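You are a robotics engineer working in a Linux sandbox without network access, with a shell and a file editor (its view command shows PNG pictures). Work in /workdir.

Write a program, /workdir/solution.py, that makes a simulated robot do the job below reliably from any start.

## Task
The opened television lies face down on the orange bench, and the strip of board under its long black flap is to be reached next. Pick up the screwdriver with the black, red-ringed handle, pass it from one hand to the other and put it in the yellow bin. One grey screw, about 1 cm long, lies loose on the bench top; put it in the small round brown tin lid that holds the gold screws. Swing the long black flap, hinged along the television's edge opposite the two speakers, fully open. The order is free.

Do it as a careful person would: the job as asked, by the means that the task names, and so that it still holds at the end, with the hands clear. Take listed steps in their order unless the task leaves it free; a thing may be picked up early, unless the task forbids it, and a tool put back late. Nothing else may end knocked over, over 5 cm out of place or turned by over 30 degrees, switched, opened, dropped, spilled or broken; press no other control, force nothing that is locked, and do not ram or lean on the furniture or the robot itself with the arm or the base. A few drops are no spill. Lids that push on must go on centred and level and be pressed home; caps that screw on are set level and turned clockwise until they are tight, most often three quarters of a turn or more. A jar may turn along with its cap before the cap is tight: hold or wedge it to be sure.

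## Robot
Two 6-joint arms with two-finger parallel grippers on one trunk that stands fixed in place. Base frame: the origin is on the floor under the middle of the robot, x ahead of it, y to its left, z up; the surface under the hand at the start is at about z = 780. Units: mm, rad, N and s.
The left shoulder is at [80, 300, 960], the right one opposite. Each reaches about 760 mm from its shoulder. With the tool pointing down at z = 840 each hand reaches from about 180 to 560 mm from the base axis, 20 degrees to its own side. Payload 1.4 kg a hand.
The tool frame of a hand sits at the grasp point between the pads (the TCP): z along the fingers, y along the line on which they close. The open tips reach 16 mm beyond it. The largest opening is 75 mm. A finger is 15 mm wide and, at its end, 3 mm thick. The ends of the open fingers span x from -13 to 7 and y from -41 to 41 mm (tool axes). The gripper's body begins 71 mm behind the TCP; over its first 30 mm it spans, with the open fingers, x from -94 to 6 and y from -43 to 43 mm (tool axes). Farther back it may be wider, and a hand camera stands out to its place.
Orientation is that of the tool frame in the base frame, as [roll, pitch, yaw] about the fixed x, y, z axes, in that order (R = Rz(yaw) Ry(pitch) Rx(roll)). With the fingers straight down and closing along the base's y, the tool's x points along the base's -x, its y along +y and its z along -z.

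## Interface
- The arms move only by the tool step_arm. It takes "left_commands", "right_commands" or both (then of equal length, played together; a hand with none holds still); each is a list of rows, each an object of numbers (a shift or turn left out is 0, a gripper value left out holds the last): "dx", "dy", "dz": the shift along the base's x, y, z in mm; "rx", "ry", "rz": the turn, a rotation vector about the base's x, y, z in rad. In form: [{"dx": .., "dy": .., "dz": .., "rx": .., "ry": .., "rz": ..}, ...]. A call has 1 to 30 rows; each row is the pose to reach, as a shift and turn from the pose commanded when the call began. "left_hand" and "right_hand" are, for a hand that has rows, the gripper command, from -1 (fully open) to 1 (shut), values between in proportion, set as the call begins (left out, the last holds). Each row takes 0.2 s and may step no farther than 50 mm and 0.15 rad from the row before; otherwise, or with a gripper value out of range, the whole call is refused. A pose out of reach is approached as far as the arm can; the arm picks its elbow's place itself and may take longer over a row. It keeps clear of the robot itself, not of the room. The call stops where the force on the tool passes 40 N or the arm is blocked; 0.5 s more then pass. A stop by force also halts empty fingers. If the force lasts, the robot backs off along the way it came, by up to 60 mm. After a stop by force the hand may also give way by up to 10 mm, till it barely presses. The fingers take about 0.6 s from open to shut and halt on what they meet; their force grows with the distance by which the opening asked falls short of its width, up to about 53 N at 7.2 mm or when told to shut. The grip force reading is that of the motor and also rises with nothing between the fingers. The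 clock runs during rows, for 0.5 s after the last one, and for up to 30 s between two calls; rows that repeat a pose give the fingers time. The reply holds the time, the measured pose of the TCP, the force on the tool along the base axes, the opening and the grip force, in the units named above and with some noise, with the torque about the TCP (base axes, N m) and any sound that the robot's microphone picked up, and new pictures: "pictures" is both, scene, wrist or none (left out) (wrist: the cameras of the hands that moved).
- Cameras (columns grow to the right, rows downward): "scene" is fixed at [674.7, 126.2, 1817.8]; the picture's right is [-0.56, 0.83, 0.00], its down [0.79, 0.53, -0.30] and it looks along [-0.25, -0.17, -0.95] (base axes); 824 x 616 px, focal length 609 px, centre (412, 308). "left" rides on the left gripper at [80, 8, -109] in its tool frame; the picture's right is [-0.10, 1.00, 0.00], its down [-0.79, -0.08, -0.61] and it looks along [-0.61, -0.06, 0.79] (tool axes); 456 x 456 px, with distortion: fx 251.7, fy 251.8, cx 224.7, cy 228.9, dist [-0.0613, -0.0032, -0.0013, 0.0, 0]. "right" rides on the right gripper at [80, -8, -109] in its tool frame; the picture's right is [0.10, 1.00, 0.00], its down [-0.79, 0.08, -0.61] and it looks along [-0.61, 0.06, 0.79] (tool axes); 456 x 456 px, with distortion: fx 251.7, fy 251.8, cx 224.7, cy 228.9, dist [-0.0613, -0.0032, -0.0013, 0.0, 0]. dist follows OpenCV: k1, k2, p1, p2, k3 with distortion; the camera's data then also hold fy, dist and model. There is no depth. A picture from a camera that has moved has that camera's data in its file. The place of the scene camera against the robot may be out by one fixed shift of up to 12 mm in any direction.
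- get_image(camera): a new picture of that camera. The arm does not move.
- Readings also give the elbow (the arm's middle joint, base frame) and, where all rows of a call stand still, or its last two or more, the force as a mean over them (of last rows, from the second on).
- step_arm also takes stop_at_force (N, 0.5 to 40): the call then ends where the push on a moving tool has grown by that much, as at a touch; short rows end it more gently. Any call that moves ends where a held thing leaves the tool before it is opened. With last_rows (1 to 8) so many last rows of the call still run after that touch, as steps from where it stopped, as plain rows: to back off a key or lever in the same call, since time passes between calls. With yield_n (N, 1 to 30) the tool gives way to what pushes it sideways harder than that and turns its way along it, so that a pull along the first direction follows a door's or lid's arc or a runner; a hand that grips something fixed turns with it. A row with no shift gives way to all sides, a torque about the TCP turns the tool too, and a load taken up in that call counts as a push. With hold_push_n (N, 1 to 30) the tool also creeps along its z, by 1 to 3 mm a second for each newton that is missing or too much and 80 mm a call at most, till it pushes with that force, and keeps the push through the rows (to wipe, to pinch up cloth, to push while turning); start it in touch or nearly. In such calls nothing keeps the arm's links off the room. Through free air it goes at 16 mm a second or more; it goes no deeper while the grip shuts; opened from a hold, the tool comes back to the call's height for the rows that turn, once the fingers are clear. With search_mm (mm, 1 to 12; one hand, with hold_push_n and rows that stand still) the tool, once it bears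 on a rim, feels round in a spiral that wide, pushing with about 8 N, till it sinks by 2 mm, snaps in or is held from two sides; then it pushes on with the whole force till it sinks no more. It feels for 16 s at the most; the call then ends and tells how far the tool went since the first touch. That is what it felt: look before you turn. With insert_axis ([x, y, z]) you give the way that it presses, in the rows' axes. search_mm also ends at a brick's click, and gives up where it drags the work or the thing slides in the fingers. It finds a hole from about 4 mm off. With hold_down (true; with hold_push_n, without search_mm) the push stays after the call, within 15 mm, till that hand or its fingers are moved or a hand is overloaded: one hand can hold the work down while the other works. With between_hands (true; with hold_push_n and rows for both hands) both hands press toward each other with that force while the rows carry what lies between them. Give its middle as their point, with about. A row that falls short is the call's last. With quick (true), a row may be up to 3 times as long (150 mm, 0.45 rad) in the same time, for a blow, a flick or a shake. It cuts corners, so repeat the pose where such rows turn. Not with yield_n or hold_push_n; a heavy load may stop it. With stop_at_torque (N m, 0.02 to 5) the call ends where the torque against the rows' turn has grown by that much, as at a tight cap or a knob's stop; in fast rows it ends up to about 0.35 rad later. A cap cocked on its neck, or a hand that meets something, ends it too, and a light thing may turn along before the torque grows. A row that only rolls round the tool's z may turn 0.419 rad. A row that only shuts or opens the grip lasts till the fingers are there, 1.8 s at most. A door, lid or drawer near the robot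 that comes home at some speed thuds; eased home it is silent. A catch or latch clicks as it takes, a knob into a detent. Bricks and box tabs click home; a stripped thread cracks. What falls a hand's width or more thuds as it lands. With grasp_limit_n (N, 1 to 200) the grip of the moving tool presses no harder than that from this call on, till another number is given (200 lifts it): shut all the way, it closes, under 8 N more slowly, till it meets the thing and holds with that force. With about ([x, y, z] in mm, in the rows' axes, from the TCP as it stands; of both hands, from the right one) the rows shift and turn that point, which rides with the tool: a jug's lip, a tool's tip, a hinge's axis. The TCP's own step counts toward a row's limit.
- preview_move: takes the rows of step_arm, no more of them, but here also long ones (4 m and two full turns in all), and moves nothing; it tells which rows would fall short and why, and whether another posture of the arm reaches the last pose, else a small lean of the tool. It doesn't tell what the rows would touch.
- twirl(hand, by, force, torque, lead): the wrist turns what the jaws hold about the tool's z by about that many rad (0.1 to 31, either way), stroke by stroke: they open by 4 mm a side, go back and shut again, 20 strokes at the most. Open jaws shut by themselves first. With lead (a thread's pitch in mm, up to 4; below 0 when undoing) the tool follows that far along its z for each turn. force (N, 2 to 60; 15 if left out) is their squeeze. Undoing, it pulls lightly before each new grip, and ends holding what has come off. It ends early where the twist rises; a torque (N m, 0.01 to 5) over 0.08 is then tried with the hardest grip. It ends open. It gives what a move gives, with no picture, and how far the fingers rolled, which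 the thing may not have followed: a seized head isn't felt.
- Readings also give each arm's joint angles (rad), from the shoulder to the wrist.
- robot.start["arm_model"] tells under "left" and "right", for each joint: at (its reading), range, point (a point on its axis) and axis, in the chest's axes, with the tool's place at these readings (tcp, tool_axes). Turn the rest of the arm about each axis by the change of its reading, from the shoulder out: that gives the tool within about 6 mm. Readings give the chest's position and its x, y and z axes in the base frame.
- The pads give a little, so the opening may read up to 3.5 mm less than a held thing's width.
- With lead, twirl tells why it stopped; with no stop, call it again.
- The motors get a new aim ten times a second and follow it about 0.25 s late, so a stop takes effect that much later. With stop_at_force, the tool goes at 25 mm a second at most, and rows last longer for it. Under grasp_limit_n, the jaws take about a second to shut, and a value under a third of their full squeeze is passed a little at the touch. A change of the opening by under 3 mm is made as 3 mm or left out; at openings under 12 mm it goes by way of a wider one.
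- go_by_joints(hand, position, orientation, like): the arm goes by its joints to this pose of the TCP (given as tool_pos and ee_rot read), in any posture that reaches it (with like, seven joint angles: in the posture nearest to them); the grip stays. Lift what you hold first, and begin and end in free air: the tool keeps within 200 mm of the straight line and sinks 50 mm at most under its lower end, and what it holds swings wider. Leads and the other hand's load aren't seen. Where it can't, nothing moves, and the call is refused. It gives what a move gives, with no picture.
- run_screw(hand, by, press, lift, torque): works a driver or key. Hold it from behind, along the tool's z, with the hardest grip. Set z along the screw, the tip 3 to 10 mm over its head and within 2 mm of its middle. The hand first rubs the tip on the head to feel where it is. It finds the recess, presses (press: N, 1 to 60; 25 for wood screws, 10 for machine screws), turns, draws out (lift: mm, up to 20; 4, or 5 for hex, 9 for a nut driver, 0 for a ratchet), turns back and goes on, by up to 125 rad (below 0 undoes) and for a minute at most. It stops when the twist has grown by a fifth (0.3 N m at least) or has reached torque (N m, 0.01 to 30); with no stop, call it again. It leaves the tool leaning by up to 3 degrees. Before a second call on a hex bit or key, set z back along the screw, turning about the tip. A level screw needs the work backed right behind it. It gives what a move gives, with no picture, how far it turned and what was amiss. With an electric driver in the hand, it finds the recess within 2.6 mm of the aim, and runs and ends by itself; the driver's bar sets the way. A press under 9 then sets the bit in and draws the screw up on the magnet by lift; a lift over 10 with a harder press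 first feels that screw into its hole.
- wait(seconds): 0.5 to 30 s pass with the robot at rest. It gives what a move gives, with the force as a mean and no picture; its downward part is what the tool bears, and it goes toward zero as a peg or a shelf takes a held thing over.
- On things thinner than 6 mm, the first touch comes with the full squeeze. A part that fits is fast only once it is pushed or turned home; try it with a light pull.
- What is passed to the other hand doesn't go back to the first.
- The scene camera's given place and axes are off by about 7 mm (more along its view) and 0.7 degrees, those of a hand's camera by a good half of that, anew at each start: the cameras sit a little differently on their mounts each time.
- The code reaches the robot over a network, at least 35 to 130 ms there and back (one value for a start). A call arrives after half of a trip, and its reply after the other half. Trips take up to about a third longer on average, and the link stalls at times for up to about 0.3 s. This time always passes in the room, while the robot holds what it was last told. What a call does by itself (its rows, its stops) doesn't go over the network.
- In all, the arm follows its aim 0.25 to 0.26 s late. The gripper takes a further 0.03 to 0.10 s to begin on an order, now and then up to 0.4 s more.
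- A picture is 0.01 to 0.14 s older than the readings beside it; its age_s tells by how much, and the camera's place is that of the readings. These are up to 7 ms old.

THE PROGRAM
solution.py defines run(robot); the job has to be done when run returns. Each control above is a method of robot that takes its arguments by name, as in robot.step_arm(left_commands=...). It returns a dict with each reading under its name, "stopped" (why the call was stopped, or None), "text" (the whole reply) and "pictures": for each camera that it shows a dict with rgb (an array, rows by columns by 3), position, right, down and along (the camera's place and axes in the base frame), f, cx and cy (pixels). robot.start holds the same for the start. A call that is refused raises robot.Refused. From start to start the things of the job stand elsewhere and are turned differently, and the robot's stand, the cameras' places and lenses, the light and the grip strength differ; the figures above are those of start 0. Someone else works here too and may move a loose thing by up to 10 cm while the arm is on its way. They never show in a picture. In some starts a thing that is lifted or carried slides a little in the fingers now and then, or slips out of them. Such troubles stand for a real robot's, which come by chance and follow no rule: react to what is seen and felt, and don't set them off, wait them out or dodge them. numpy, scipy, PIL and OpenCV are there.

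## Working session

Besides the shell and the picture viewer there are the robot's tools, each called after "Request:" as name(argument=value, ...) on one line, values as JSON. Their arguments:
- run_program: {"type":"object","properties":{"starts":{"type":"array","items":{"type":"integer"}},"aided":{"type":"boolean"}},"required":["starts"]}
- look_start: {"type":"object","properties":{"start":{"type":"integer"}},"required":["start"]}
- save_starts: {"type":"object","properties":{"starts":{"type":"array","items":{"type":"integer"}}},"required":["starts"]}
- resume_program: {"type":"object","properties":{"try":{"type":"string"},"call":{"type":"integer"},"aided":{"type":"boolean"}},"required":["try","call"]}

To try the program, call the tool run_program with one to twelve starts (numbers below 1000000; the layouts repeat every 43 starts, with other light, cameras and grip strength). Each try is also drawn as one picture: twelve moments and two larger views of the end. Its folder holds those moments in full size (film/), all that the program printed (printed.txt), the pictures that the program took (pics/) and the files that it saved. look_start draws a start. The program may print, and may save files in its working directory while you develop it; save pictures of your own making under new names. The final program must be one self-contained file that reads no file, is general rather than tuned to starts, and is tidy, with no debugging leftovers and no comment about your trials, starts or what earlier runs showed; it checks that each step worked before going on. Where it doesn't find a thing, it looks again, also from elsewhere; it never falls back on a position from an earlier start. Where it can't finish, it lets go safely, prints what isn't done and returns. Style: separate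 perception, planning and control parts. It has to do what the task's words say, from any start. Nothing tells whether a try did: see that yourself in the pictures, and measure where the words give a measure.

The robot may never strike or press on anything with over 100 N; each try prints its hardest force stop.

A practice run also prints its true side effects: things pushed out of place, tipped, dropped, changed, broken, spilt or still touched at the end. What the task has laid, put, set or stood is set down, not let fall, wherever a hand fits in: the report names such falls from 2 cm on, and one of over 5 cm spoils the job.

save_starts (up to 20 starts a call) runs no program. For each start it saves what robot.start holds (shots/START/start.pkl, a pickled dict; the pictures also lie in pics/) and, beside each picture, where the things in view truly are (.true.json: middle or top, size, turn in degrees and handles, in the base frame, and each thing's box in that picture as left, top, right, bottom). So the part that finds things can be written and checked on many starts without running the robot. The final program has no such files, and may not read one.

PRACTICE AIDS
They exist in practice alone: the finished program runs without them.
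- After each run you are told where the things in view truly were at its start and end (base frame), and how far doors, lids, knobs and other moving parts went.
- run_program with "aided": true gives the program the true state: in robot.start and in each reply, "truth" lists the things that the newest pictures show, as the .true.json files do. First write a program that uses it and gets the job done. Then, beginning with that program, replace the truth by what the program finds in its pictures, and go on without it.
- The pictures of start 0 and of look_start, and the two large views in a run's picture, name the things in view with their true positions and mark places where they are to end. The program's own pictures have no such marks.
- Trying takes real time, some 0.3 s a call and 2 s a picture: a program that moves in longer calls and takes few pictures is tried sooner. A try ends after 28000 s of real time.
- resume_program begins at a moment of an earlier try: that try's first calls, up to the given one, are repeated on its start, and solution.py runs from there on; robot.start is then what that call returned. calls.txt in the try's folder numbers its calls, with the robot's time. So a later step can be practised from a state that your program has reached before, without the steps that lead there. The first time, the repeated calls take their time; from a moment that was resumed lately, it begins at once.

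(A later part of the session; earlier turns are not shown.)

```bash
cd /workdir && cat src/f_job.py
```

```text
# =================================================================================================
# The job
# =================================================================================================

def note(*words):
    print(*words)


class Step:
    """A part of the job. Each attempt goes on from whatever state the last one left."""

    UNDONE: str
    ATTEMPTS = 8
    MOVED = 12.0                # a thing found this far from its known place has been moved

    def __init__(self, rig, layout):
        self.rig, self.layout = rig, layout
        self.left, self.right = rig.arms
        self.failures = 0

    def attempt(self):
        raise NotImplementedError

    def run(self):
        """Whether the step got done. The hands end empty either way."""
        while self.failures < self.ATTEMPTS:
            if succeeds(self.attempt):
                return True
            self.failures += 1
            succeeds(self.recover)
        for arm in self.rig.arms:
            if arm.holding:
                succeeds(self.let_go, arm)
        return False

    def recover(self):
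        for arm in self.rig.arms:
            if not arm.holding:
                if arm.shut:
                    arm.grip(15)
                self.rise(arm)

    def resting_pose(self, arm):
        """A tool pose in which the load lies on a free spot."""
        return arm.pose

    def let_go(self, arm):
        """Sets the load down on a free spot, or failing that on whatever is beneath it."""
        succeeds(lambda: self.travel(arm, self.resting_pose(arm).shifted(15 * UP), LADEN_Z))
        arm.touch_down(arm.pose.tip[2] - BENCH_Z + 10)
        arm.grip(arm.opening + 12)
        self.rise(arm)

    def rise(self, arm, height=SAFE_Z):
        if arm.pose.tip[2] < height - 6:
            arm.move(arm.pose.at_height(height), 90)

    def travel(self, arm, goal, height=SAFE_Z):
        self.rise(arm, height)
        arm.move(goal.at_height(max(height, goal.tip[2])))
        if goal.tip[2] < height - 1:
            arm.move(goal, 90)

    def hover(self, arm, point, turn=0.0, height=SAFE_Z):
        """Takes a picture with the fingers above `point`."""
        height = max(height, LADEN_Z) if arm.load else height
        self.travel(arm, hover_pose(arm, np.array([*point[:2], height]), turn * DEG), height)
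        return arm.look()

    def park(self, arm):
        side = 1 if arm is self.left else -1
        pose = Pose(np.array([260.0, side * 470, 990]), hand_axes(side * 40 * DEG))
        if np.linalg.norm(arm.pose.p - pose.p) > 30:
            self.travel(arm, pose)

    def bench_row(self, depth):
        """Points to hover over, along the bare part of the bench, `depth` mm behind its front."""
        return [(self.rig.map.front + depth, y) for y in (-40, -140, -240, -340)]

    def fresh_angle(self):
        """A turn of the hand that differs from attempt to attempt, to see things from elsewhere."""
        return (0, 35, -35)[self.failures % 3]

    def looks(self, arm, points):
        """Views one after the other: the scene camera's, then the hand's from above the points."""
        yield self.rig.look()
        for point in points:
            yield self.hover(arm, point, self.fresh_angle())

    def update_bin(self, view):
        pose = Bin().find(view, self.layout.bin)
        if pose is not None:
            self.layout.bin = pose
        return pose is not None

    def update_lid(self, view):
        place = Lid.find(view)
        if place is not None:
            self.layout.lid = place
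        return place is not None

    def seek(self, update, name):
        """Looks over the bench till `update` has found its thing."""
        points = self.bench_row(100) + self.bench_row(230)[::-1]
        if not any(map(update, self.looks(self.right, points))):
            raise Trouble(f"the {name} is nowhere to be seen")

    def check_bin_stays(self):
        before = self.layout.bin
        self.update_bin(self.rig.look())
        if np.linalg.norm(self.layout.bin.p - before.p) > self.MOVED:
            raise Trouble("the bin has been moved")


def succeeds(action, *arguments):
    try:
        action(*arguments)
    except (Trouble, np.linalg.LinAlgError, cv2.error) as trouble:
        print(f"Trouble: {trouble}")
        return False
    return True


class Survey(Step):
    """Ties both hands' cameras to the map and finds the large things."""

    UNDONE = "the bench could not be surveyed, so nothing is done"
    ATTEMPTS = 3
    SPOTS = {"left": [(450, 250, 0), (450, 120, 45), (560, 200, -15), (470, 50, 60)],
             "right": [(490, -40, -10), (420, -20, 15), (520, -120, 25), (430, -100, -35)]}

    def attempt(self):
        for arm in self.rig.arms:
            self.park(arm)
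        scene = self.rig.look()
        for arm in self.rig.arms:
            if arm.side not in self.rig.map.calibrated:
                for x, y, turn in self.SPOTS[arm.side]:
                    self.hover(arm, (x, y), turn, SAFE_Z + 20)
                self.rig.map.calibrate(arm.side)
                self.park(arm)
        scene = self.rig.map.add_scene(scene)
        self.layout.flap = Flap().find(scene) or self.seek_flap(scene)
        if not self.update_bin(scene):
            self.seek(self.update_bin, "bin")
        self.update_lid(scene)
        note('layout', self.layout.flap.p, self.layout.bin.p, self.layout.lid, self.left.error / DEG, self.right.error / DEG)

    def seek_flap(self, scene):
        views = [self.hover(self.left, (610, y), self.fresh_angle(), SAFE_Z + 90) for y in (170, 370)]
        self.park(self.left)
        views.append(scene)
        sighting = Flap().fit(views, [guess for view in views for guess in Flap().guesses(view)])
        if sighting.clarity < Flap.LEAST_CLARITY / 2:
            raise Trouble("the flap is nowhere to be seen")
        return sighting.pose


class ScrewStep(Step):
    UNDONE = "the grey screw is not in the tin lid"
    ATTEMPTS = 10
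    OPENING, RELEASE = 20, 13
    OVER_GOLD = 8               # the fingers stay this far over the lid's floor, clear of its screws
    CARRY_Z = BENCH_Z + 28

    def __init__(self, rig, layout):
        super().__init__(rig, layout)
        self.arm = self.right
        self.tried = []                 # the places of the specks that the hand went for
        self.taken_at = None            # the tool pose in which it was last picked up

    def attempt(self):
        if self.layout.lid is None:
            self.seek(self.update_lid, "lid")
        if not self.arm.holding:
            if self.taken_at and self.is_in_lid():
                return
            self.pick(self.search())
        self.put()
        if not self.is_in_lid():
            raise Trouble("the screw is not seen in the lid")

    def search(self):
        """The likeliest speck on the bench."""
        area, views, best = Area(self.rig.map.front, 720, -540, 80, 1.0), [], None
        for order, depth in ((1, 50), (-1, 160), (1, 260)):
            views += [self.hover(self.arm, point, self.fresh_angle())
                      for point in self.bench_row(depth)[::order]]
            if len(views) > 4:
                scene = self.rig.look()
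                self.update_bin(scene)
                self.update_lid(scene)
                specks = Screw.specks(views, area, [self.layout.bin.apply(Bin.corners)],
                                      self.layout.on_open_bench)
                specks.sort(key=self.promise, reverse=True)
                note('specks', *[f"{s.place.round()} s{s.strength:.3f} v{s.views} b{s.bare:.2f} {self.promise(s):.3f};" for s in specks[:4]])
                best = max(specks, key=self.promise, default=None)
                if best and self.promise(best) > Speck.SURE:
                    break
        if best is None:
            raise Trouble("the screw is nowhere to be seen")
        return best

    def promise(self, speck):
        tries = sum(np.linalg.norm((speck.place - place)[:2]) < 6 for place in self.tried)
        return speck.merit * 0.5 ** tries

    def pick(self, speck):
        arm, layout = self.arm, self.layout
        place = np.array([*speck.place[:2], BENCH_Z + Screw.HEAD_HEIGHT])
        self.tried.append(place)
        grasp = best_pose(arm, pinch_options(arm, place - UP, self.OPENING, 4), Body(self.OPENING),
                          layout.blocks(), layout.bin_walls())
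        note('grasp', grasp.tip, grasp.R[:, 2], grasp.yaw / DEG, Body(self.OPENING).clearance(grasp, layout.blocks()))
        arm.grip(self.OPENING)
        self.travel(arm, grasp.at_height(SAFE_Z))
        self.check_bin_stays()
        arm.move(grasp.shifted(50 * UP), 90)
        for height, reach in ((22, 8), (10, 5)):
            seen, strength = Screw.spot(arm.look(), place, reach)
            note('aim', arm.pose.tip, seen, round(strength, 3))
            if strength < 0.3 * speck.strength:
                raise Trouble("the screw is not where it was seen")
            grasp, place = grasp.shifted(seen - place), seen
            arm.move(grasp.shifted(height * UP), 60)
        if not arm.touch_down(20, grasp.tip):
            raise Trouble("the fingers did not find the bench")
        note('in tool', arm.pose.local(place), 'lowest', arm.pose.tip[2] + Body(self.OPENING).lowest(arm.pose.R))
        arm.look(register=False)
        arm.grip(0)
        note('opening', arm.opening)
        if not (arm.holding and arm.opening < Screw.LENGTH):
            arm.grip(self.OPENING)
            raise Trouble("the fingers shut beside the screw")
        self.taken_at = arm.pose
        arm.move(arm.pose.shifted(22 * UP), 40, learn=False)

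    def put(self):
        arm, layout = self.arm, self.layout
        self.update_bin(self.rig.look())
        body = Body(self.RELEASE)
        options = pinch_options(arm, layout.lid + (self.OVER_GOLD + 2) * UP, self.RELEASE, 2)
        release = best_pose(arm, options, body, layout.blocks(with_lid=False), layout.bin_walls())
        height = travel_height(body, arm.pose, release, layout.blocks(), self.CARRY_Z)
        note('release', release.tip, release.R[:, 2], release.yaw / DEG, height)
        self.travel(arm, release.at_height(height), height)
        self.check_bin_stays()
        for rise in (16, 7):
            if not arm.holding:
                raise Trouble("the screw has slipped out")
            expected, layout.lid = layout.lid, None
            if not self.update_lid(arm.look()) or np.linalg.norm(layout.lid - expected) > 2 * self.MOVED:
                raise Trouble("the lid is not where it was seen")
            note('lid', layout.lid, Lid.last, arm.opening)
            release = release.shifted(layout.lid - expected)
            arm.move(release.shifted(rise * UP), 50)
        arm.creep(release.tip, -UP, arm.TOUCH_STEP)
        note('at', arm.pose.tip - release.tip)
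        arm.look(register=False)
        if not arm.holding or np.linalg.norm(arm.pose.tip - release.tip) > 7:
            raise Trouble("the screw did not get down into the lid")
        arm.grip(self.RELEASE)
        arm.move(arm.pose.shifted(40 * UP), 50)

    def is_in_lid(self):
        for turn in (None, 30, -30):
            if turn is None and np.linalg.norm(self.arm.pose.tip - self.layout.lid) < 70:
                view = self.arm.look()
            else:
                view = self.hover(self.arm, self.layout.lid, turn or 0)
            if self.update_lid(view):
                strength = Lid.greyness(view, self.layout.lid)
                note('grey in lid', round(strength, 3))
                if strength > Lid.LEAST_GREYNESS:
                    return True
        return False

    def resting_pose(self, arm):
        return self.taken_at


class ScrewdriverStep(Step):
    """The left hand picks it up by one end of its handle, and the right hand takes the other."""

    UNDONE = "the screwdriver is not in the yellow bin"
    OPENING, TAKING, RELEASE = 34, 42, 28
    BUTT, WAIST, NECK = 16, 44, 72      # places to hold it, from its butt
    LYING = [10, 10, 3, 10, 3]          # how far its pose may be off (see Screwdriver.fit)
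    HELD = [8, 1.5, 5, 1.5, 15]
    OFFERED = [8, 8, 8, 4, 4]

    def __init__(self, rig, layout):
        super().__init__(rig, layout)
        self.held = None                # its pose in the frame of the tool that holds it
        self.passed = False

    def attempt(self):
        if not (self.left.holding or self.right.holding):
            arm = self.right if self.passed else self.left
            pose = self.locate(arm)
            if self.passed and self.is_in_bin(pose):
                return
            self.pick(arm, pose)
        if self.left.holding and self.held.R[0, 0] < 0:
            self.let_go(self.left)
            raise Trouble("the screwdriver had to be turned round")
        if self.left.holding:
            self.hand_over()
        self.put()
        pose = self.spot(self.right.look())
        if pose is None or not self.is_in_bin(pose):
            raise Trouble("the screwdriver is not seen in the bin")

    def is_in_bin(self, pose):
        note('lies', self.layout.bin.local(pose.apply([[0, 0, 0], [Screwdriver.LENGTH, 0, 0]])).ravel())
        return self.layout.in_bin(pose.apply([[5, 0, 0], [Screwdriver.HANDLE, 0, 0]])).all()

    def spot(self, view):
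        """Its pose, if this view shows it lying on the television or on the bench."""
        for floor in (Layout.TELEVISION_TOP, BENCH_Z):
            pose = Screwdriver.find(view, floor + Screwdriver.RADIUS)
            if pose is not None:
                middle = pose.apply(self.WAIST * X_AXIS)
                ray = middle - view.pose.p
                rise = self.layout.floor_at(middle) + Screwdriver.RADIUS - middle[2]
                return pose.shifted(ray * rise / ray[2])
        return None

    def locate(self, arm):
        """Its pose as the hand's camera sees it."""
        for other in self.rig.arms:
            self.park(other)
        scene = self.rig.look()
        self.update_bin(scene)
        self.update_lid(scene)
        rough = self.spot(scene)
        points = [rough.apply(self.WAIST * X_AXIS) + 20 * X_AXIS] if rough else []
        points += [self.layout.flap.apply([across, -220, 0]) for across in (-220, -110)]
        if arm is self.right:
            points += [self.layout.bin.p] + self.bench_row(100) + self.bench_row(230)[::-1]
        for point in points:
            pose = self.spot(self.hover(arm, point, self.fresh_angle()))
            if pose is not None:
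                return pose
        raise Trouble("the screwdriver is nowhere to be seen")

    def hold(self, arm, held):
        self.held = held
        arm.load = [held.apply(piece) for piece in Screwdriver.PIECES]

    def clasp(self, arm, pose):
        """Shuts the fingers on the handle, which comes to lie midway between them."""
        held = arm.pose.inverse() @ pose
        arm.grip(0)
        note('  clasp', held.p, arm.opening)
        if not Screwdriver.RADIUS < arm.opening < 2.5 * Screwdriver.RADIUS:
            arm.grip(self.TAKING)
            raise Trouble("the fingers missed the screwdriver's handle")
        self.hold(arm, Screwdriver.pose(held.p * [1, 0, 1], held.R[:, 0] * [1, 0, 1]))

    def inspect(self, arm):
        """Looks how it sits in the fingers."""
        seen = Screwdriver.track(arm.look(register=False).from_tool(), self.held, self.HELD)
        note('  inspect', arm.opening, self.held.p, seen and (seen.p, seen.R[:, 0] * 57.3, Screwdriver.last))
        if not arm.holding:
            raise Trouble("the screwdriver has slipped out")
        self.hold(arm, seen or self.held)

    def pick(self, arm, pose):
        stations = {1: self.NECK, -1: self.WAIST} if self.passed else {1: self.BUTT, -1: self.NECK}
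        grasp = best_pose(arm, handle_options(arm, pose, stations), Body(self.OPENING),
                          self.layout.blocks())
        note('sd', pose.p, pose.yaw / DEG, 'grasp', grasp.tip, grasp.R[:, 2], grasp.yaw / DEG)
        arm.grip(self.OPENING)
        self.travel(arm, grasp.at_height(SAFE_Z))
        views = []
        for rise in (35, 10):
            views.append(arm.look())
            seen = Screwdriver.track(views[-1], pose, self.LYING)
            if seen is None or np.linalg.norm(seen.p - pose.p) > self.MOVED:
                raise Trouble("the screwdriver is not where it was seen")
            seen = Screwdriver.fit(views, seen, self.LYING)
            note('  seen', seen.p, seen.yaw / DEG, seen.R[2, 0] / DEG)
            grasp, pose = seen @ pose.inverse() @ grasp, seen
            arm.move(grasp.shifted(rise * UP), 60)
        arm.creep(grasp.tip, -UP, 3)
        note('  at', arm.pose.tip - grasp.tip)
        if arm.pose.tip[2] > grasp.tip[2] + 4:
            raise Trouble("the fingers did not get down beside the screwdriver")
        self.clasp(arm, pose)
        arm.move(arm.pose.shifted(30 * UP), 50)
        self.inspect(arm)

    def hand_over(self):
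        giver, taker = self.left, self.right
        if not taker.holding:
            plan = Handover.plan(giver, taker, self.layout, self.held, self.NECK)
            height = travel_height(Body(giver.opening, giver.load), giver.pose, plan.giver,
                                   self.layout.blocks(), plan.giver.tip[2])
            note('handover', plan.giver.tip, plan.giver.R[:, 2], plan.taker_axes[:, 2], height)
            self.travel(giver, plan.giver, height)
            self.inspect(giver)
            try:
                self.take(self.NECK, plan.taker_axes)
            except Trouble:
                self.back_off(taker)
                self.park(taker)
                raise
        self.passed = True
        giver.grip(self.OPENING)
        self.back_off(giver)
        self.park(giver)

    def take(self, station, axes):
        giver, taker = self.left, self.right
        pose = giver.pose @ self.held
        taker.grip(self.TAKING)
        self.travel(taker, handle_grasp(pose, station, axes, -55))
        for beyond in (-18, 8, 9):
            seen = Screwdriver.track(taker.look(register=False), pose, self.OFFERED)
            note('  offered', pose.p, seen and (seen.p - pose.p, seen.R[:, 0] * 57.3, Screwdriver.last))
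            if seen is None or not giver.holding:
                raise Trouble("the right hand does not see the screwdriver in the left")
            pose = seen
            taker.settle(handle_grasp(pose, station, axes, beyond), 2.5)
        self.clasp(taker, pose)

    def back_off(self, arm):
        arm.move(arm.pose.shifted(-60 * arm.pose.R[:, 2]), 60)

    def plan_release(self):
        arm, layout = self.right, self.layout
        body = Body(self.RELEASE, arm.load)
        release = best_pose(arm, bin_options(arm, layout.bin, self.held), body, layout.blocks())
        note('release', release.tip, release.R[:, 2], release.yaw / DEG, body.clearance(release, layout.blocks()))
        return release, max(BENCH_Z + Bin.HEIGHT + 20 - body.lowest(release.R), arm.pose.tip[2])

    def get_over_bin(self):
        """Follows the bin till the hand's camera sees it where it is expected."""
        arm, layout = self.right, self.layout
        self.update_bin(self.rig.look())
        for _ in range(3):
            release, height = self.plan_release()
            self.travel(arm, release.at_height(height), height)
            self.inspect(arm)
            expected, views = layout.bin, [arm.look(), self.rig.look()]
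            sighting = Bin().fit(views, [expected] + Bin().guesses(views[1]))
            note('bin', expected.p, expected.yaw / DEG, sighting.pose.p, sighting.pose.yaw / DEG, sighting.clarity, sighting.seen)
            if sighting.clarity < Bin.LEAST_CLARITY:
                self.seek(self.update_bin, "bin")
                continue
            layout.bin = sighting.pose
            if np.linalg.norm(layout.bin.p - expected.p) < self.MOVED:
                return
        raise Trouble("the bin is not where it was seen")

    def put(self):
        arm = self.right
        self.inspect(arm)
        self.get_over_bin()
        release, height = self.plan_release()
        arm.move(release.at_height(height), 60)
        arm.move(release.shifted(12 * UP), 60)
        arm.touch_down(24)
        note('set down', arm.pose.tip - release.tip, (arm.pose @ self.held).p)
        if not arm.holding or arm.pose.tip[2] > release.tip[2] + 15:
            raise Trouble("the screwdriver did not get down into the bin")
        arm.grip(self.RELEASE)
        self.rise(arm)

    def resting_pose(self, arm):
        options = resting_options(arm, self.layout.free_spots(), self.held, self.WAIST)
        return best_pose(arm, options, Body(self.OPENING, arm.load), self.layout.blocks())


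class FlapStep(Step):
    """The left hand lies on its side; its lower fingertip slips under the flap and sweeps it round."""

    UNDONE = "the flap is not fully open"
    ATTEMPTS = 4
    OPENING = 24
    STATION = 50                        # along the hinge, clear of the ribbon cable
    RADIUS = 22
    BACK = Layout.TELEVISION_TOP - Flap.HINGE_Z
    ENTRIES = (7.5, 6.0, 9.0, 7.5)      # heights over the television's back, one for each attempt

    def __init__(self, rig, layout):
        super().__init__(rig, layout)
        self.arm = self.left
        self.level = 0.0                # how much higher the television is than it was seen
        self.touched = False

    def attempt(self):
        if not self.touched:
            self.locate()
        self.feel_level()
        try:
            self.slip_under()
            self.sweep()
        finally:
            self.withdraw()
        if not Flap.is_open([self.hover(self.arm, self.layout.flap.apply([15, 0, 0]))], self.layout.flap):
            raise Trouble("the flap is not seen open")

    def locate(self):
        for arm in self.rig.arms:
            self.park(arm)
        scene = self.rig.look()
        rough = Flap().find(scene, self.layout.flap) or self.layout.flap
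        views = [self.hover(self.arm, rough.apply([-30, along, 0])) for along in (-90, 110)]
        sighting = Flap().fit(views + [scene], [rough])
        note('flap', self.layout.flap.p, rough.p, '->', sighting.pose.p, sighting.pose.yaw / DEG, sighting.clarity, sighting.seen)
        self.layout.flap = sighting.pose

    def hook(self, across, height):
        """The tool pose with the lower fingertip at this place beside the hinge."""
        flap = self.layout.flap
        axes = hand_axes(flap.yaw - 90 * DEG, 0, 45 * DEG)
        fingertip = flap.apply([across, self.STATION, height + self.level])
        return Pose.of_tip(fingertip + axes[:, 1] * (self.OPENING / 2 + 1.2), axes)

    def fingertip(self):
        """Where the lower fingertip is, in the flap's axes, from its place on the hinge."""
        return (self.arm.pose.tip - self.hook(0, 0).tip) @ self.layout.flap.R

    def feel_level(self):
        arm = self.arm
        arm.grip(self.OPENING)
        self.travel(arm, self.hook(-58, self.BACK + 30))
        arm.look()
        arm.move(self.hook(-58, self.BACK + 12), 40)
        if not arm.touch_down(22):
            raise Trouble("the finger did not find the television's back")
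        arm.look()
        excess = self.fingertip()[2] - 1 - self.BACK
        note('level', excess, self.fingertip())
        if abs(excess) > 6:
            raise Trouble("the finger stopped short of the television's back")
        self.level += excess

    def slip_under(self):
        arm, outward = self.arm, self.layout.flap.R[:, 0]
        height = self.BACK + self.ENTRIES[self.failures]
        arm.move(self.hook(-54, height), 40)
        arm.creep(self.hook(-40, height).tip, outward, 4)
        arm.look()
        note('in', self.fingertip(), arm.force)
        if not arm.creep(self.hook(-self.RADIUS, height).tip, outward, 3):
            raise Trouble("the finger did not get under the flap")

    def sweep(self):
        """Goes round the hinge, then straight down till the flap's stop holds the finger back."""
        self.touched, angle, stalls, track = True, -np.inf, 0, []
        for _ in range(40):
            x, _, z = now = self.fingertip()
            before, angle = angle, np.arctan2(z, -x)
            stalls = stalls + 1 if angle - before < 2 * DEG else 0
            track.append(f"{angle / DEG:.0f}/{np.hypot(x, z):.0f}")
            if angle > Flap.OPEN - 11 * DEG and stalls >= 2:
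                note('arc', *track)
                return
            if angle > Flap.OPEN + 33 * DEG or stalls > 7:
                break
            ahead = Flap.across(angle + 13 * DEG, self.RADIUS + 3 * ramp(angle / DEG, 50, 110))
            if angle < 120 * DEG:
                self.arm.nudge(self.layout.flap.R @ (ahead - now))
            else:
                stalls += not succeeds(self.arm.nudge, -3 * UP)
        note('arc', *track)
        raise Trouble("the finger did not meet the flap's stop")

    def withdraw(self):
        self.arm.move(self.arm.pose.shifted(-30 * self.arm.pose.R[:, 2]), 40, learn=False)
        self.rise(self.arm)


def run(robot):
    rig, layout = Rig(robot), Layout()
    survey = Survey(rig, layout)
    undone = [survey]
    if survey.run():
        steps = [kind(rig, layout) for kind in (ScrewStep, ScrewdriverStep, FlapStep)]
        undone = [step for step in steps if not step.run()]
    for arm in rig.arms:
        succeeds(survey.park, arm)
    for step in undone:
        print(f"Not done: {step.UNDONE}.")
    if not undone:
        print("Done.")
```

```bash
cd /workdir && cat src/a_geometry.py src/e_control.py
```

```text
"""Television bench job for a two-armed robot.

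The grey screw goes into the tin lid, the screwdriver goes from the left hand to the right and
into the yellow bin, and the television's flap is swung open.

The arms' readings are some degrees off, so each picture is registered to a map of the bench.
That gives the true pose of the hand that took it, and every grasp is steered by such pictures.

Parts: geometry, perception, planning, control, job. Units: mm, rad, N.
"""
from copy import copy
from dataclasses import dataclass, field, replace
from itertools import combinations, permutations, product

import cv2
import numpy as np
from scipy import ndimage, optimize, sparse
from scipy.spatial import cKDTree
from scipy.spatial.transform import Rotation

# =================================================================================================
# Geometry
# =================================================================================================

DEG = np.pi / 180
X_AXIS, Y_AXIS, UP = np.eye(3)
BENCH_Z = 780.0
SAFE_Z = BENCH_Z + 105                  # fingertips this high pass over everything
LADEN_Z = SAFE_Z + 30                   # the same with a screwdriver in the hand
FULL_OPENING = 75.0
TIP = np.array([0.0, 0.0, 16.0])        # middle of the fingers' ends, in the tool frame
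TIP_HALF_WIDTH = 6.5


def unit(vector):
    return np.asarray(vector, float) / np.linalg.norm(vector)


def rotation(vector):
    return cv2.Rodrigues(np.asarray(vector, float))[0]


def rotation_vector(matrix):
    return cv2.Rodrigues(matrix)[0].ravel()


def heading(yaw):
    return np.array([np.cos(yaw), np.sin(yaw), 0.0])


def yaw_of(vector):
    return float(np.arctan2(vector[1], vector[0]))


def wrapped(angle):
    return (angle + np.pi) % (2 * np.pi) - np.pi


def grid(*axes):
    """All combinations of the given coordinates, one point a row."""
    return np.stack(np.meshgrid(*axes, indexing="ij"), -1).reshape(-1, len(axes)).astype(float)


def hand_axes(yaw, lean=0.0, tilt=0.0):
    """Tool axes of a hand that points down, with its camera on the side away from `yaw`.

    The fingers lean towards `yaw` by `lean` and to the left of it by `tilt`.
    """
    return (rotation(UP * yaw) @ rotation(X_AXIS * tilt) @ rotation(-Y_AXIS * lean)
            @ np.diag([-1.0, 1.0, -1.0]))


@dataclass(frozen=True)
class Pose:
    p: np.ndarray
    R: np.ndarray

    @staticmethod
    def flat(position, yaw):
        return Pose(np.array(position, float), rotation(UP * yaw))

    @staticmethod
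    def of_tip(tip, axes):
        """The tool pose that has the fingers' ends at `tip`."""
        return Pose(tip - axes @ TIP, axes)

    def __matmul__(self, other):
        return Pose(self.apply(other.p), self.R @ other.R)

    def apply(self, points):
        return np.asarray(points, float) @ self.R.T + self.p

    def local(self, points):
        return (np.asarray(points, float) - self.p) @ self.R

    def inverse(self):
        return Pose(-self.p @ self.R, self.R.T)

    def shifted(self, shift):
        return Pose(self.p + shift, self.R)

    def at_height(self, z):
        """The same pose with the fingers' ends at this height."""
        return self.shifted((z - self.tip[2]) * UP)

    def towards(self, other, share):
        turn = rotation_vector(other.R @ self.R.T)
        return Pose(self.p + share * (other.p - self.p), rotation(share * turn) @ self.R)

    @property
    def tip(self):
        return self.apply(TIP)

    @property
    def yaw(self):
        return yaw_of(self.R[:, 0])


class Chain:
    """Kinematics of one arm."""

    JOINTS = [0, 1, 3, 4, 5, 6]
    LIMIT_MARGIN = 0.05
    LEAST_ELBOW_BEND = 0.45
    TURN_WEIGHT = 200.0

    def __init__(self, start, side):
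        model = start["arm_model"][side]
        chest = Pose(np.array(start["chest position"]), np.array(start["chest axes"]).T)
        self.home = np.array(model["at"])[self.JOINTS]
        low, high = np.array(model["range"])[self.JOINTS].T
        self.low, self.high = low + self.LIMIT_MARGIN, high - self.LIMIT_MARGIN
        self.low[2] = self.LEAST_ELBOW_BEND
        self.points = chest.apply(np.array(model["point"])[self.JOINTS])
        self.axes = np.array([unit(chest.R @ a) for a in np.array(model["axis"])[self.JOINTS]])
        axes = Rotation.from_matrix(chest.R @ np.array(model["tool_axes"]).T).as_matrix()
        self.tool = Pose(chest.apply(model["tcp"]), axes)

    def _links(self, q):
        link, axes, points = Pose(np.zeros(3), np.eye(3)), [], []
        for axis, point, angle in zip(self.axes, self.points, q - self.home):
            axes.append(link.R @ axis)
            points.append(link.apply(point))
            turn = rotation(axis * angle)
            link = link @ Pose(point - turn @ point, turn)
        return link @ self.tool, np.array(axes), np.array(points)

    def pose(self, q):
        return self._links(q)[0]

    def jacobian(self, q, point=None):
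        """Shift of `point` (else of the TCP) and turn of the tool for each joint."""
        tool, axes, points = self._links(q)
        arms = (tool.p if point is None else point) - points
        return np.vstack([np.cross(axes, arms).T, axes.T])

    def distance(self, a, b):
        """The length of the way between two postures, with turns counted as arcs."""
        start, end = self.pose(a), self.pose(b)
        turn = max(np.linalg.norm(rotation_vector(end.R @ start.R.T)), abs(b - a).max())
        return max(np.linalg.norm(end.p - start.p), 260 * turn)

    def azimuth(self, point):
        """The direction in which the arm reaches out to `point`."""
        return yaw_of(np.asarray(point) - self.points[0])

    def solve(self, goal, seed=None, error=0.0):
        """Joint readings for the tool pose `goal`, or None; true angles = readings + error."""
        q = np.array(self.home if seed is None else seed)
        weights = np.repeat([1.0, self.TURN_WEIGHT], 3)
        for _ in range(40):
            tool = self.pose(q + error)
            miss = weights * np.r_[goal.p - tool.p, rotation_vector(goal.R @ tool.R.T)]
            if np.linalg.norm(miss) < 0.02:
                return q
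            J = weights[:, None] * self.jacobian(q + error)
            step = np.linalg.solve(J.T @ J + 20 * np.eye(6), J.T @ miss)
            step *= min(1.0, 0.4 / np.abs(step).max())
            q, before = np.clip(q + step, self.low, self.high), q
            if np.abs(q - before).max() < 1e-5:
                break
        return None

    def slack(self, q):
        """How far the tightest joint is from its limit."""
        return float(np.minimum(q - self.low, self.high - q).min())


# Sections of a finger from its end to its root: tool z, least and greatest tool x, thickness.
FINGER_END = [[16, -6, 6.5, 2.4], [-13, -28, 4.9, 9.4]]
FINGER_SECTIONS = [[16, -6.5, 6.5, 2.5], [-13, -35, 5.5, 9.5], [-31, -55, 6.5, 17],
                   [-43, -75, 6.5, 25], [-49, -98, 6.5, 26], [-66, -98, 6.5, 27]]


def finger_piece(sections, side, opening):
    return np.vstack([grid([back, front], side * (opening / 2 + np.array([0, thickness])), [z])
                      for z, back, front, thickness in sections])


def hand_pieces(opening):
    """Corners of the convex pieces of a hand, in the tool frame: fingers, body, motor."""
    pieces = [finger_piece(pair, side, opening)
              for side in (-1, 1) for pair in zip(FINGER_SECTIONS, FINGER_SECTIONS[1:])]
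    half_span = opening / 2 + 27
    return pieces + [grid([-98, 6], [-half_span, half_span], [-70, -58]),
                     grid([-96, 6], [-46, 46], [-88, -66]),
                     grid([-96, -14], [-30, 30], [-140, -88])]


# =================================================================================================
# Control
# =================================================================================================

class Trouble(Exception):
    """A step that did not work out."""


class Halted(Trouble):
    """The robot ended a move by itself."""


class Arm:
    """Moves one arm to true poses, against its joints' friction and reading errors."""

    FRICTION = np.array([4, 13, 10, 7, 3, 5]) * 1e-3     # how far each joint trails its command
    STILL = 0.0006                                       # joint changes below this are left out
    MOST_ROWS, LONGEST_ROW = 30, 36
    TOUCH_STEP = 2.0

    def __init__(self, rig, side):
        self.rig, self.side = rig, side
        self.chain = rig.map.chains[side]
        self.posture = Posture(self.chain.home)
        self.sense()
        self.command = self.posture.q
        self.friction, self.sag = self.FRICTION.copy(), np.zeros(6)
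        self.drive = np.zeros(6)                         # the way each joint was last driven
        self.shut, self.load = False, []

    def reading(self, name):
        return self.rig.readings[f"{self.side}_{name}"]

    def read_pose(self):
        return Pose(np.array(self.reading("tool_pos"), float),
                    Rotation.from_euler("xyz", self.reading("ee_rot")).as_matrix())

    def sense(self):
        q = np.array(self.reading("joint angles"))[Chain.JOINTS]
        tool, read = self.chain.pose(q), self.read_pose()
        miss = np.r_[read.p - tool.p, rotation_vector(read.R @ tool.R.T)]
        weights = np.repeat([1 / 0.1, 1 / 0.0005], 3)
        J = weights[:, None] * self.chain.jacobian(q)
        q = q + np.linalg.solve(J.T @ J + np.eye(6) / 0.001 ** 2, J.T @ (weights * miss))
        self.posture = self.posture.moved_to(q)

    @property
    def opening(self):
        return float(self.reading("opening"))

    @property
    def holding(self):
        return self.shut and self.opening > 0.8

    @property
    def force(self):
        readings = self.rig.readings
        return np.array(readings.get(f"{self.side}_mean force", self.reading("contact_force")))

    @property
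    def error(self):
        return self.rig.map.joint_error(self.side, self.posture)

    @property
    def pose(self):
        return self.chain.pose(self.posture.q + self.error)

    def solve(self, goal):
        """Joint readings that put the tool truly at `goal`, or None."""
        error = self.error
        q = self.chain.solve(goal, self.posture.q, error)
        return self.chain.solve(goal, self.chain.home, error) if q is None else q

    def reaches(self, goal):
        """Whether `goal` is in reach with room to spare for corrections."""
        q = self.solve(goal)
        return q is not None and self.chain.slack(q) > 0.12 and q[2] > 0.75

    def _play(self, targets, **options):
        """Sends joint commands as rows."""
        commands = []
        for a, b in zip([self.command] + targets, targets):
            commands += list(np.linspace(a, b, int(self.chain.distance(a, b) / self.LONGEST_ROW) + 2)[1:])
        for first in range(0, len(commands), self.MOST_ROWS):
            part = commands[first:first + self.MOST_ROWS]
            origin, rows = self.chain.pose(self.command), []
            for pose in map(self.chain.pose, part):
                change = np.r_[pose.p - origin.p, rotation_vector(pose.R @ origin.R.T)]
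                rows.append(dict(zip(("dx", "dy", "dz", "rx", "ry", "rz"), map(float, change))))
            reply = self.rig.call("step_arm", **{f"{self.side}_commands": rows}, **options)
            self.command = part[-1]
            reasons = [reply["stopped"]] + [f"{key}: {reply[key]}" for key in reply if "reach" in key]
            if any(reasons):
                self.command, self.drive = self.posture.q + self.sag, np.zeros(6)
                raise Halted("; ".join(filter(None, reasons)))

    def move(self, goal, speed=130.0, learn=True):
        """Takes the fingers' ends to `goal` on a straight line, at about `speed` mm/s."""
        first, last, error, tip = self.posture.q, self.solve(goal), self.error, self.pose.tip
        if last is None:
            raise Trouble(f"the {self.side} hand cannot reach {np.round(goal.tip)}")
        count = int(max(np.linalg.norm(goal.tip - tip) / 25, abs(last - first).max() / 0.15)) + 2
        shares, corners, posture = np.linspace(0, 1, count), [first], self.posture
        for share in shares[1:]:
            q = first + share * (last - first)
            pose = Pose.of_tip(tip + share * (goal.tip - tip), self.chain.pose(q + error).R)
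            straight = self.chain.solve(pose, q, error)
            corners.append(q if straight is None else straight)
            posture = posture.moved_to(corners[-1])
        change = self.rig.map.joint_error(self.side, posture) - error
        self._follow(corners - np.outer(shares, change), speed, learn)

    def _follow(self, corners, speed, learn):
        """Each joint's command leads it by what friction takes; that is learnt from the readings."""
        lengths = [self.chain.distance(a, b) + 1e-6 for a, b in zip(corners, corners[1:])]
        way = np.r_[0, np.cumsum(lengths)]
        count = int(np.ceil(way[-1] / (0.2 * speed)))
        steps = np.ones(count) if count < 2 else np.r_[0.5, np.ones(count - 1), 0.4, 0.15]
        stations = np.cumsum(steps) / steps.sum() * way[-1]
        path = np.array([np.interp(stations, way, joint) for joint in corners.T]).T

        lead, anchor, sense = self.command - self.posture.q, self.posture.q, np.zeros(6)
        commands = []
        for q in path:
            moves = abs(q - anchor) > self.STILL
            sense = np.where(moves, np.sign(q - anchor), sense)
            anchor = np.where(moves, q, anchor)
            lead = np.where(moves, self.sag + sense * self.friction, lead)
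            commands.append(q + lead)
        self.drive = np.where(sense, sense, self.drive)
        self._play(commands + commands[-1:])
        if learn:
            short = np.clip((corners[-1] - self.posture.q) * abs(sense), -0.02, 0.02)
            self.sag = self.sag + 0.4 * short
            self.friction = np.clip(self.friction + 0.2 * sense * short,
                                    0.3 * self.FRICTION, 2.5 * self.FRICTION)

    def settle(self, goal, tolerance):
        if np.linalg.norm(self.pose.tip - goal.tip) > tolerance:
            self.move(goal, 50)

    def nudge(self, shift):
        """Shifts the command as it stands; returns how far the fingers' ends followed."""
        before = self.chain.pose(self.posture.q).tip
        jacobian = self.chain.jacobian(self.posture.q + self.error, self.pose.tip)
        change = np.linalg.solve(jacobian, np.r_[shift, 0, 0, 0])
        drive = np.where(abs(change) > self.STILL, np.sign(change), self.drive)
        change, self.drive = change + 0.8 * (drive - self.drive) * self.friction, drive
        self._play([self.command + change] * 2)
        return self.chain.pose(self.posture.q).tip - before

    def creep(self, goal, direction, step):
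        """Takes the fingers' ends along a line to the point `goal`; False if they are held back."""
        gains = []
        while (ahead := (goal - self.pose.tip) @ direction) > 0.3 * step:
            aside = goal - self.pose.tip - ahead * direction
            aside *= np.clip(np.linalg.norm(aside) - 0.8, 0, 0.5 * step) / (np.linalg.norm(aside) + 1e-6)
            stride = max(min(step, ahead), step / 2)
            try:
                gains.append(self.nudge(stride * direction + aside) @ direction / stride)
            except Halted:
                return False
            under_way = sum(gains) > 1.2 or len(gains) > 6
            if under_way and len(gains) > 2 and sum(gains[-2:]) < 0.45 and sum(gains[-3:]) < 1.6:
                note('    held back', np.round(gains, 1))
                return False
        return True

    def touch_down(self, most, above=None):
        """Sinks, towards the point `above` if given, till something holds the hand back (True)."""
        tip = self.pose.tip
        x, y, _ = tip if above is None else above
        return not self.creep(np.array([x, y, tip[2] - most]), -UP, self.TOUCH_STEP)

    def grip(self, opening):
        """Sets the opening; 0 shuts the fingers on what is between them."""
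        self.shut, self.load = opening == 0, []
        command = float(np.clip(1 - 2 * opening / FULL_OPENING, -1, 1))
        self._play([self.command] * 4, **{f"{self.side}_hand": command})

    def look(self, register=True):
        picture = self.rig.call("get_image", camera=self.side)["pictures"][self.side]
        pieces = hand_pieces(self.opening) + self.load
        return self.rig.map.add_hand(View(self.side, picture), self.posture, pieces, register)


class Rig:
    """The robot's two arms, its readings and its map."""

    def __init__(self, robot):
        self.robot = robot
        self.readings = dict(robot.start)
        self.map = Map({side: Chain(robot.start, side) for side in ("left", "right")})
        self.left, self.right = self.arms = Arm(self, "left"), Arm(self, "right")
        for arm in self.arms:
            camera = View(arm.side, robot.start["pictures"][arm.side]).pose
            self.map.mounts[arm.side] = arm.read_pose().inverse() @ camera

    def call(self, control, **arguments):
        try:
            reply = getattr(self.robot, control)(**arguments)
        except self.robot.Refused as refusal:
            raise Trouble(f"{control} was refused: {refusal}") from refusal
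        if "t" in reply:
            self.readings = dict(reply)
            for arm in self.arms:
                arm.sense()
        return reply

    def look(self):
        picture = self.call("get_image", camera="scene")["pictures"]["scene"]
        return self.map.add_scene(View("scene", picture))
```

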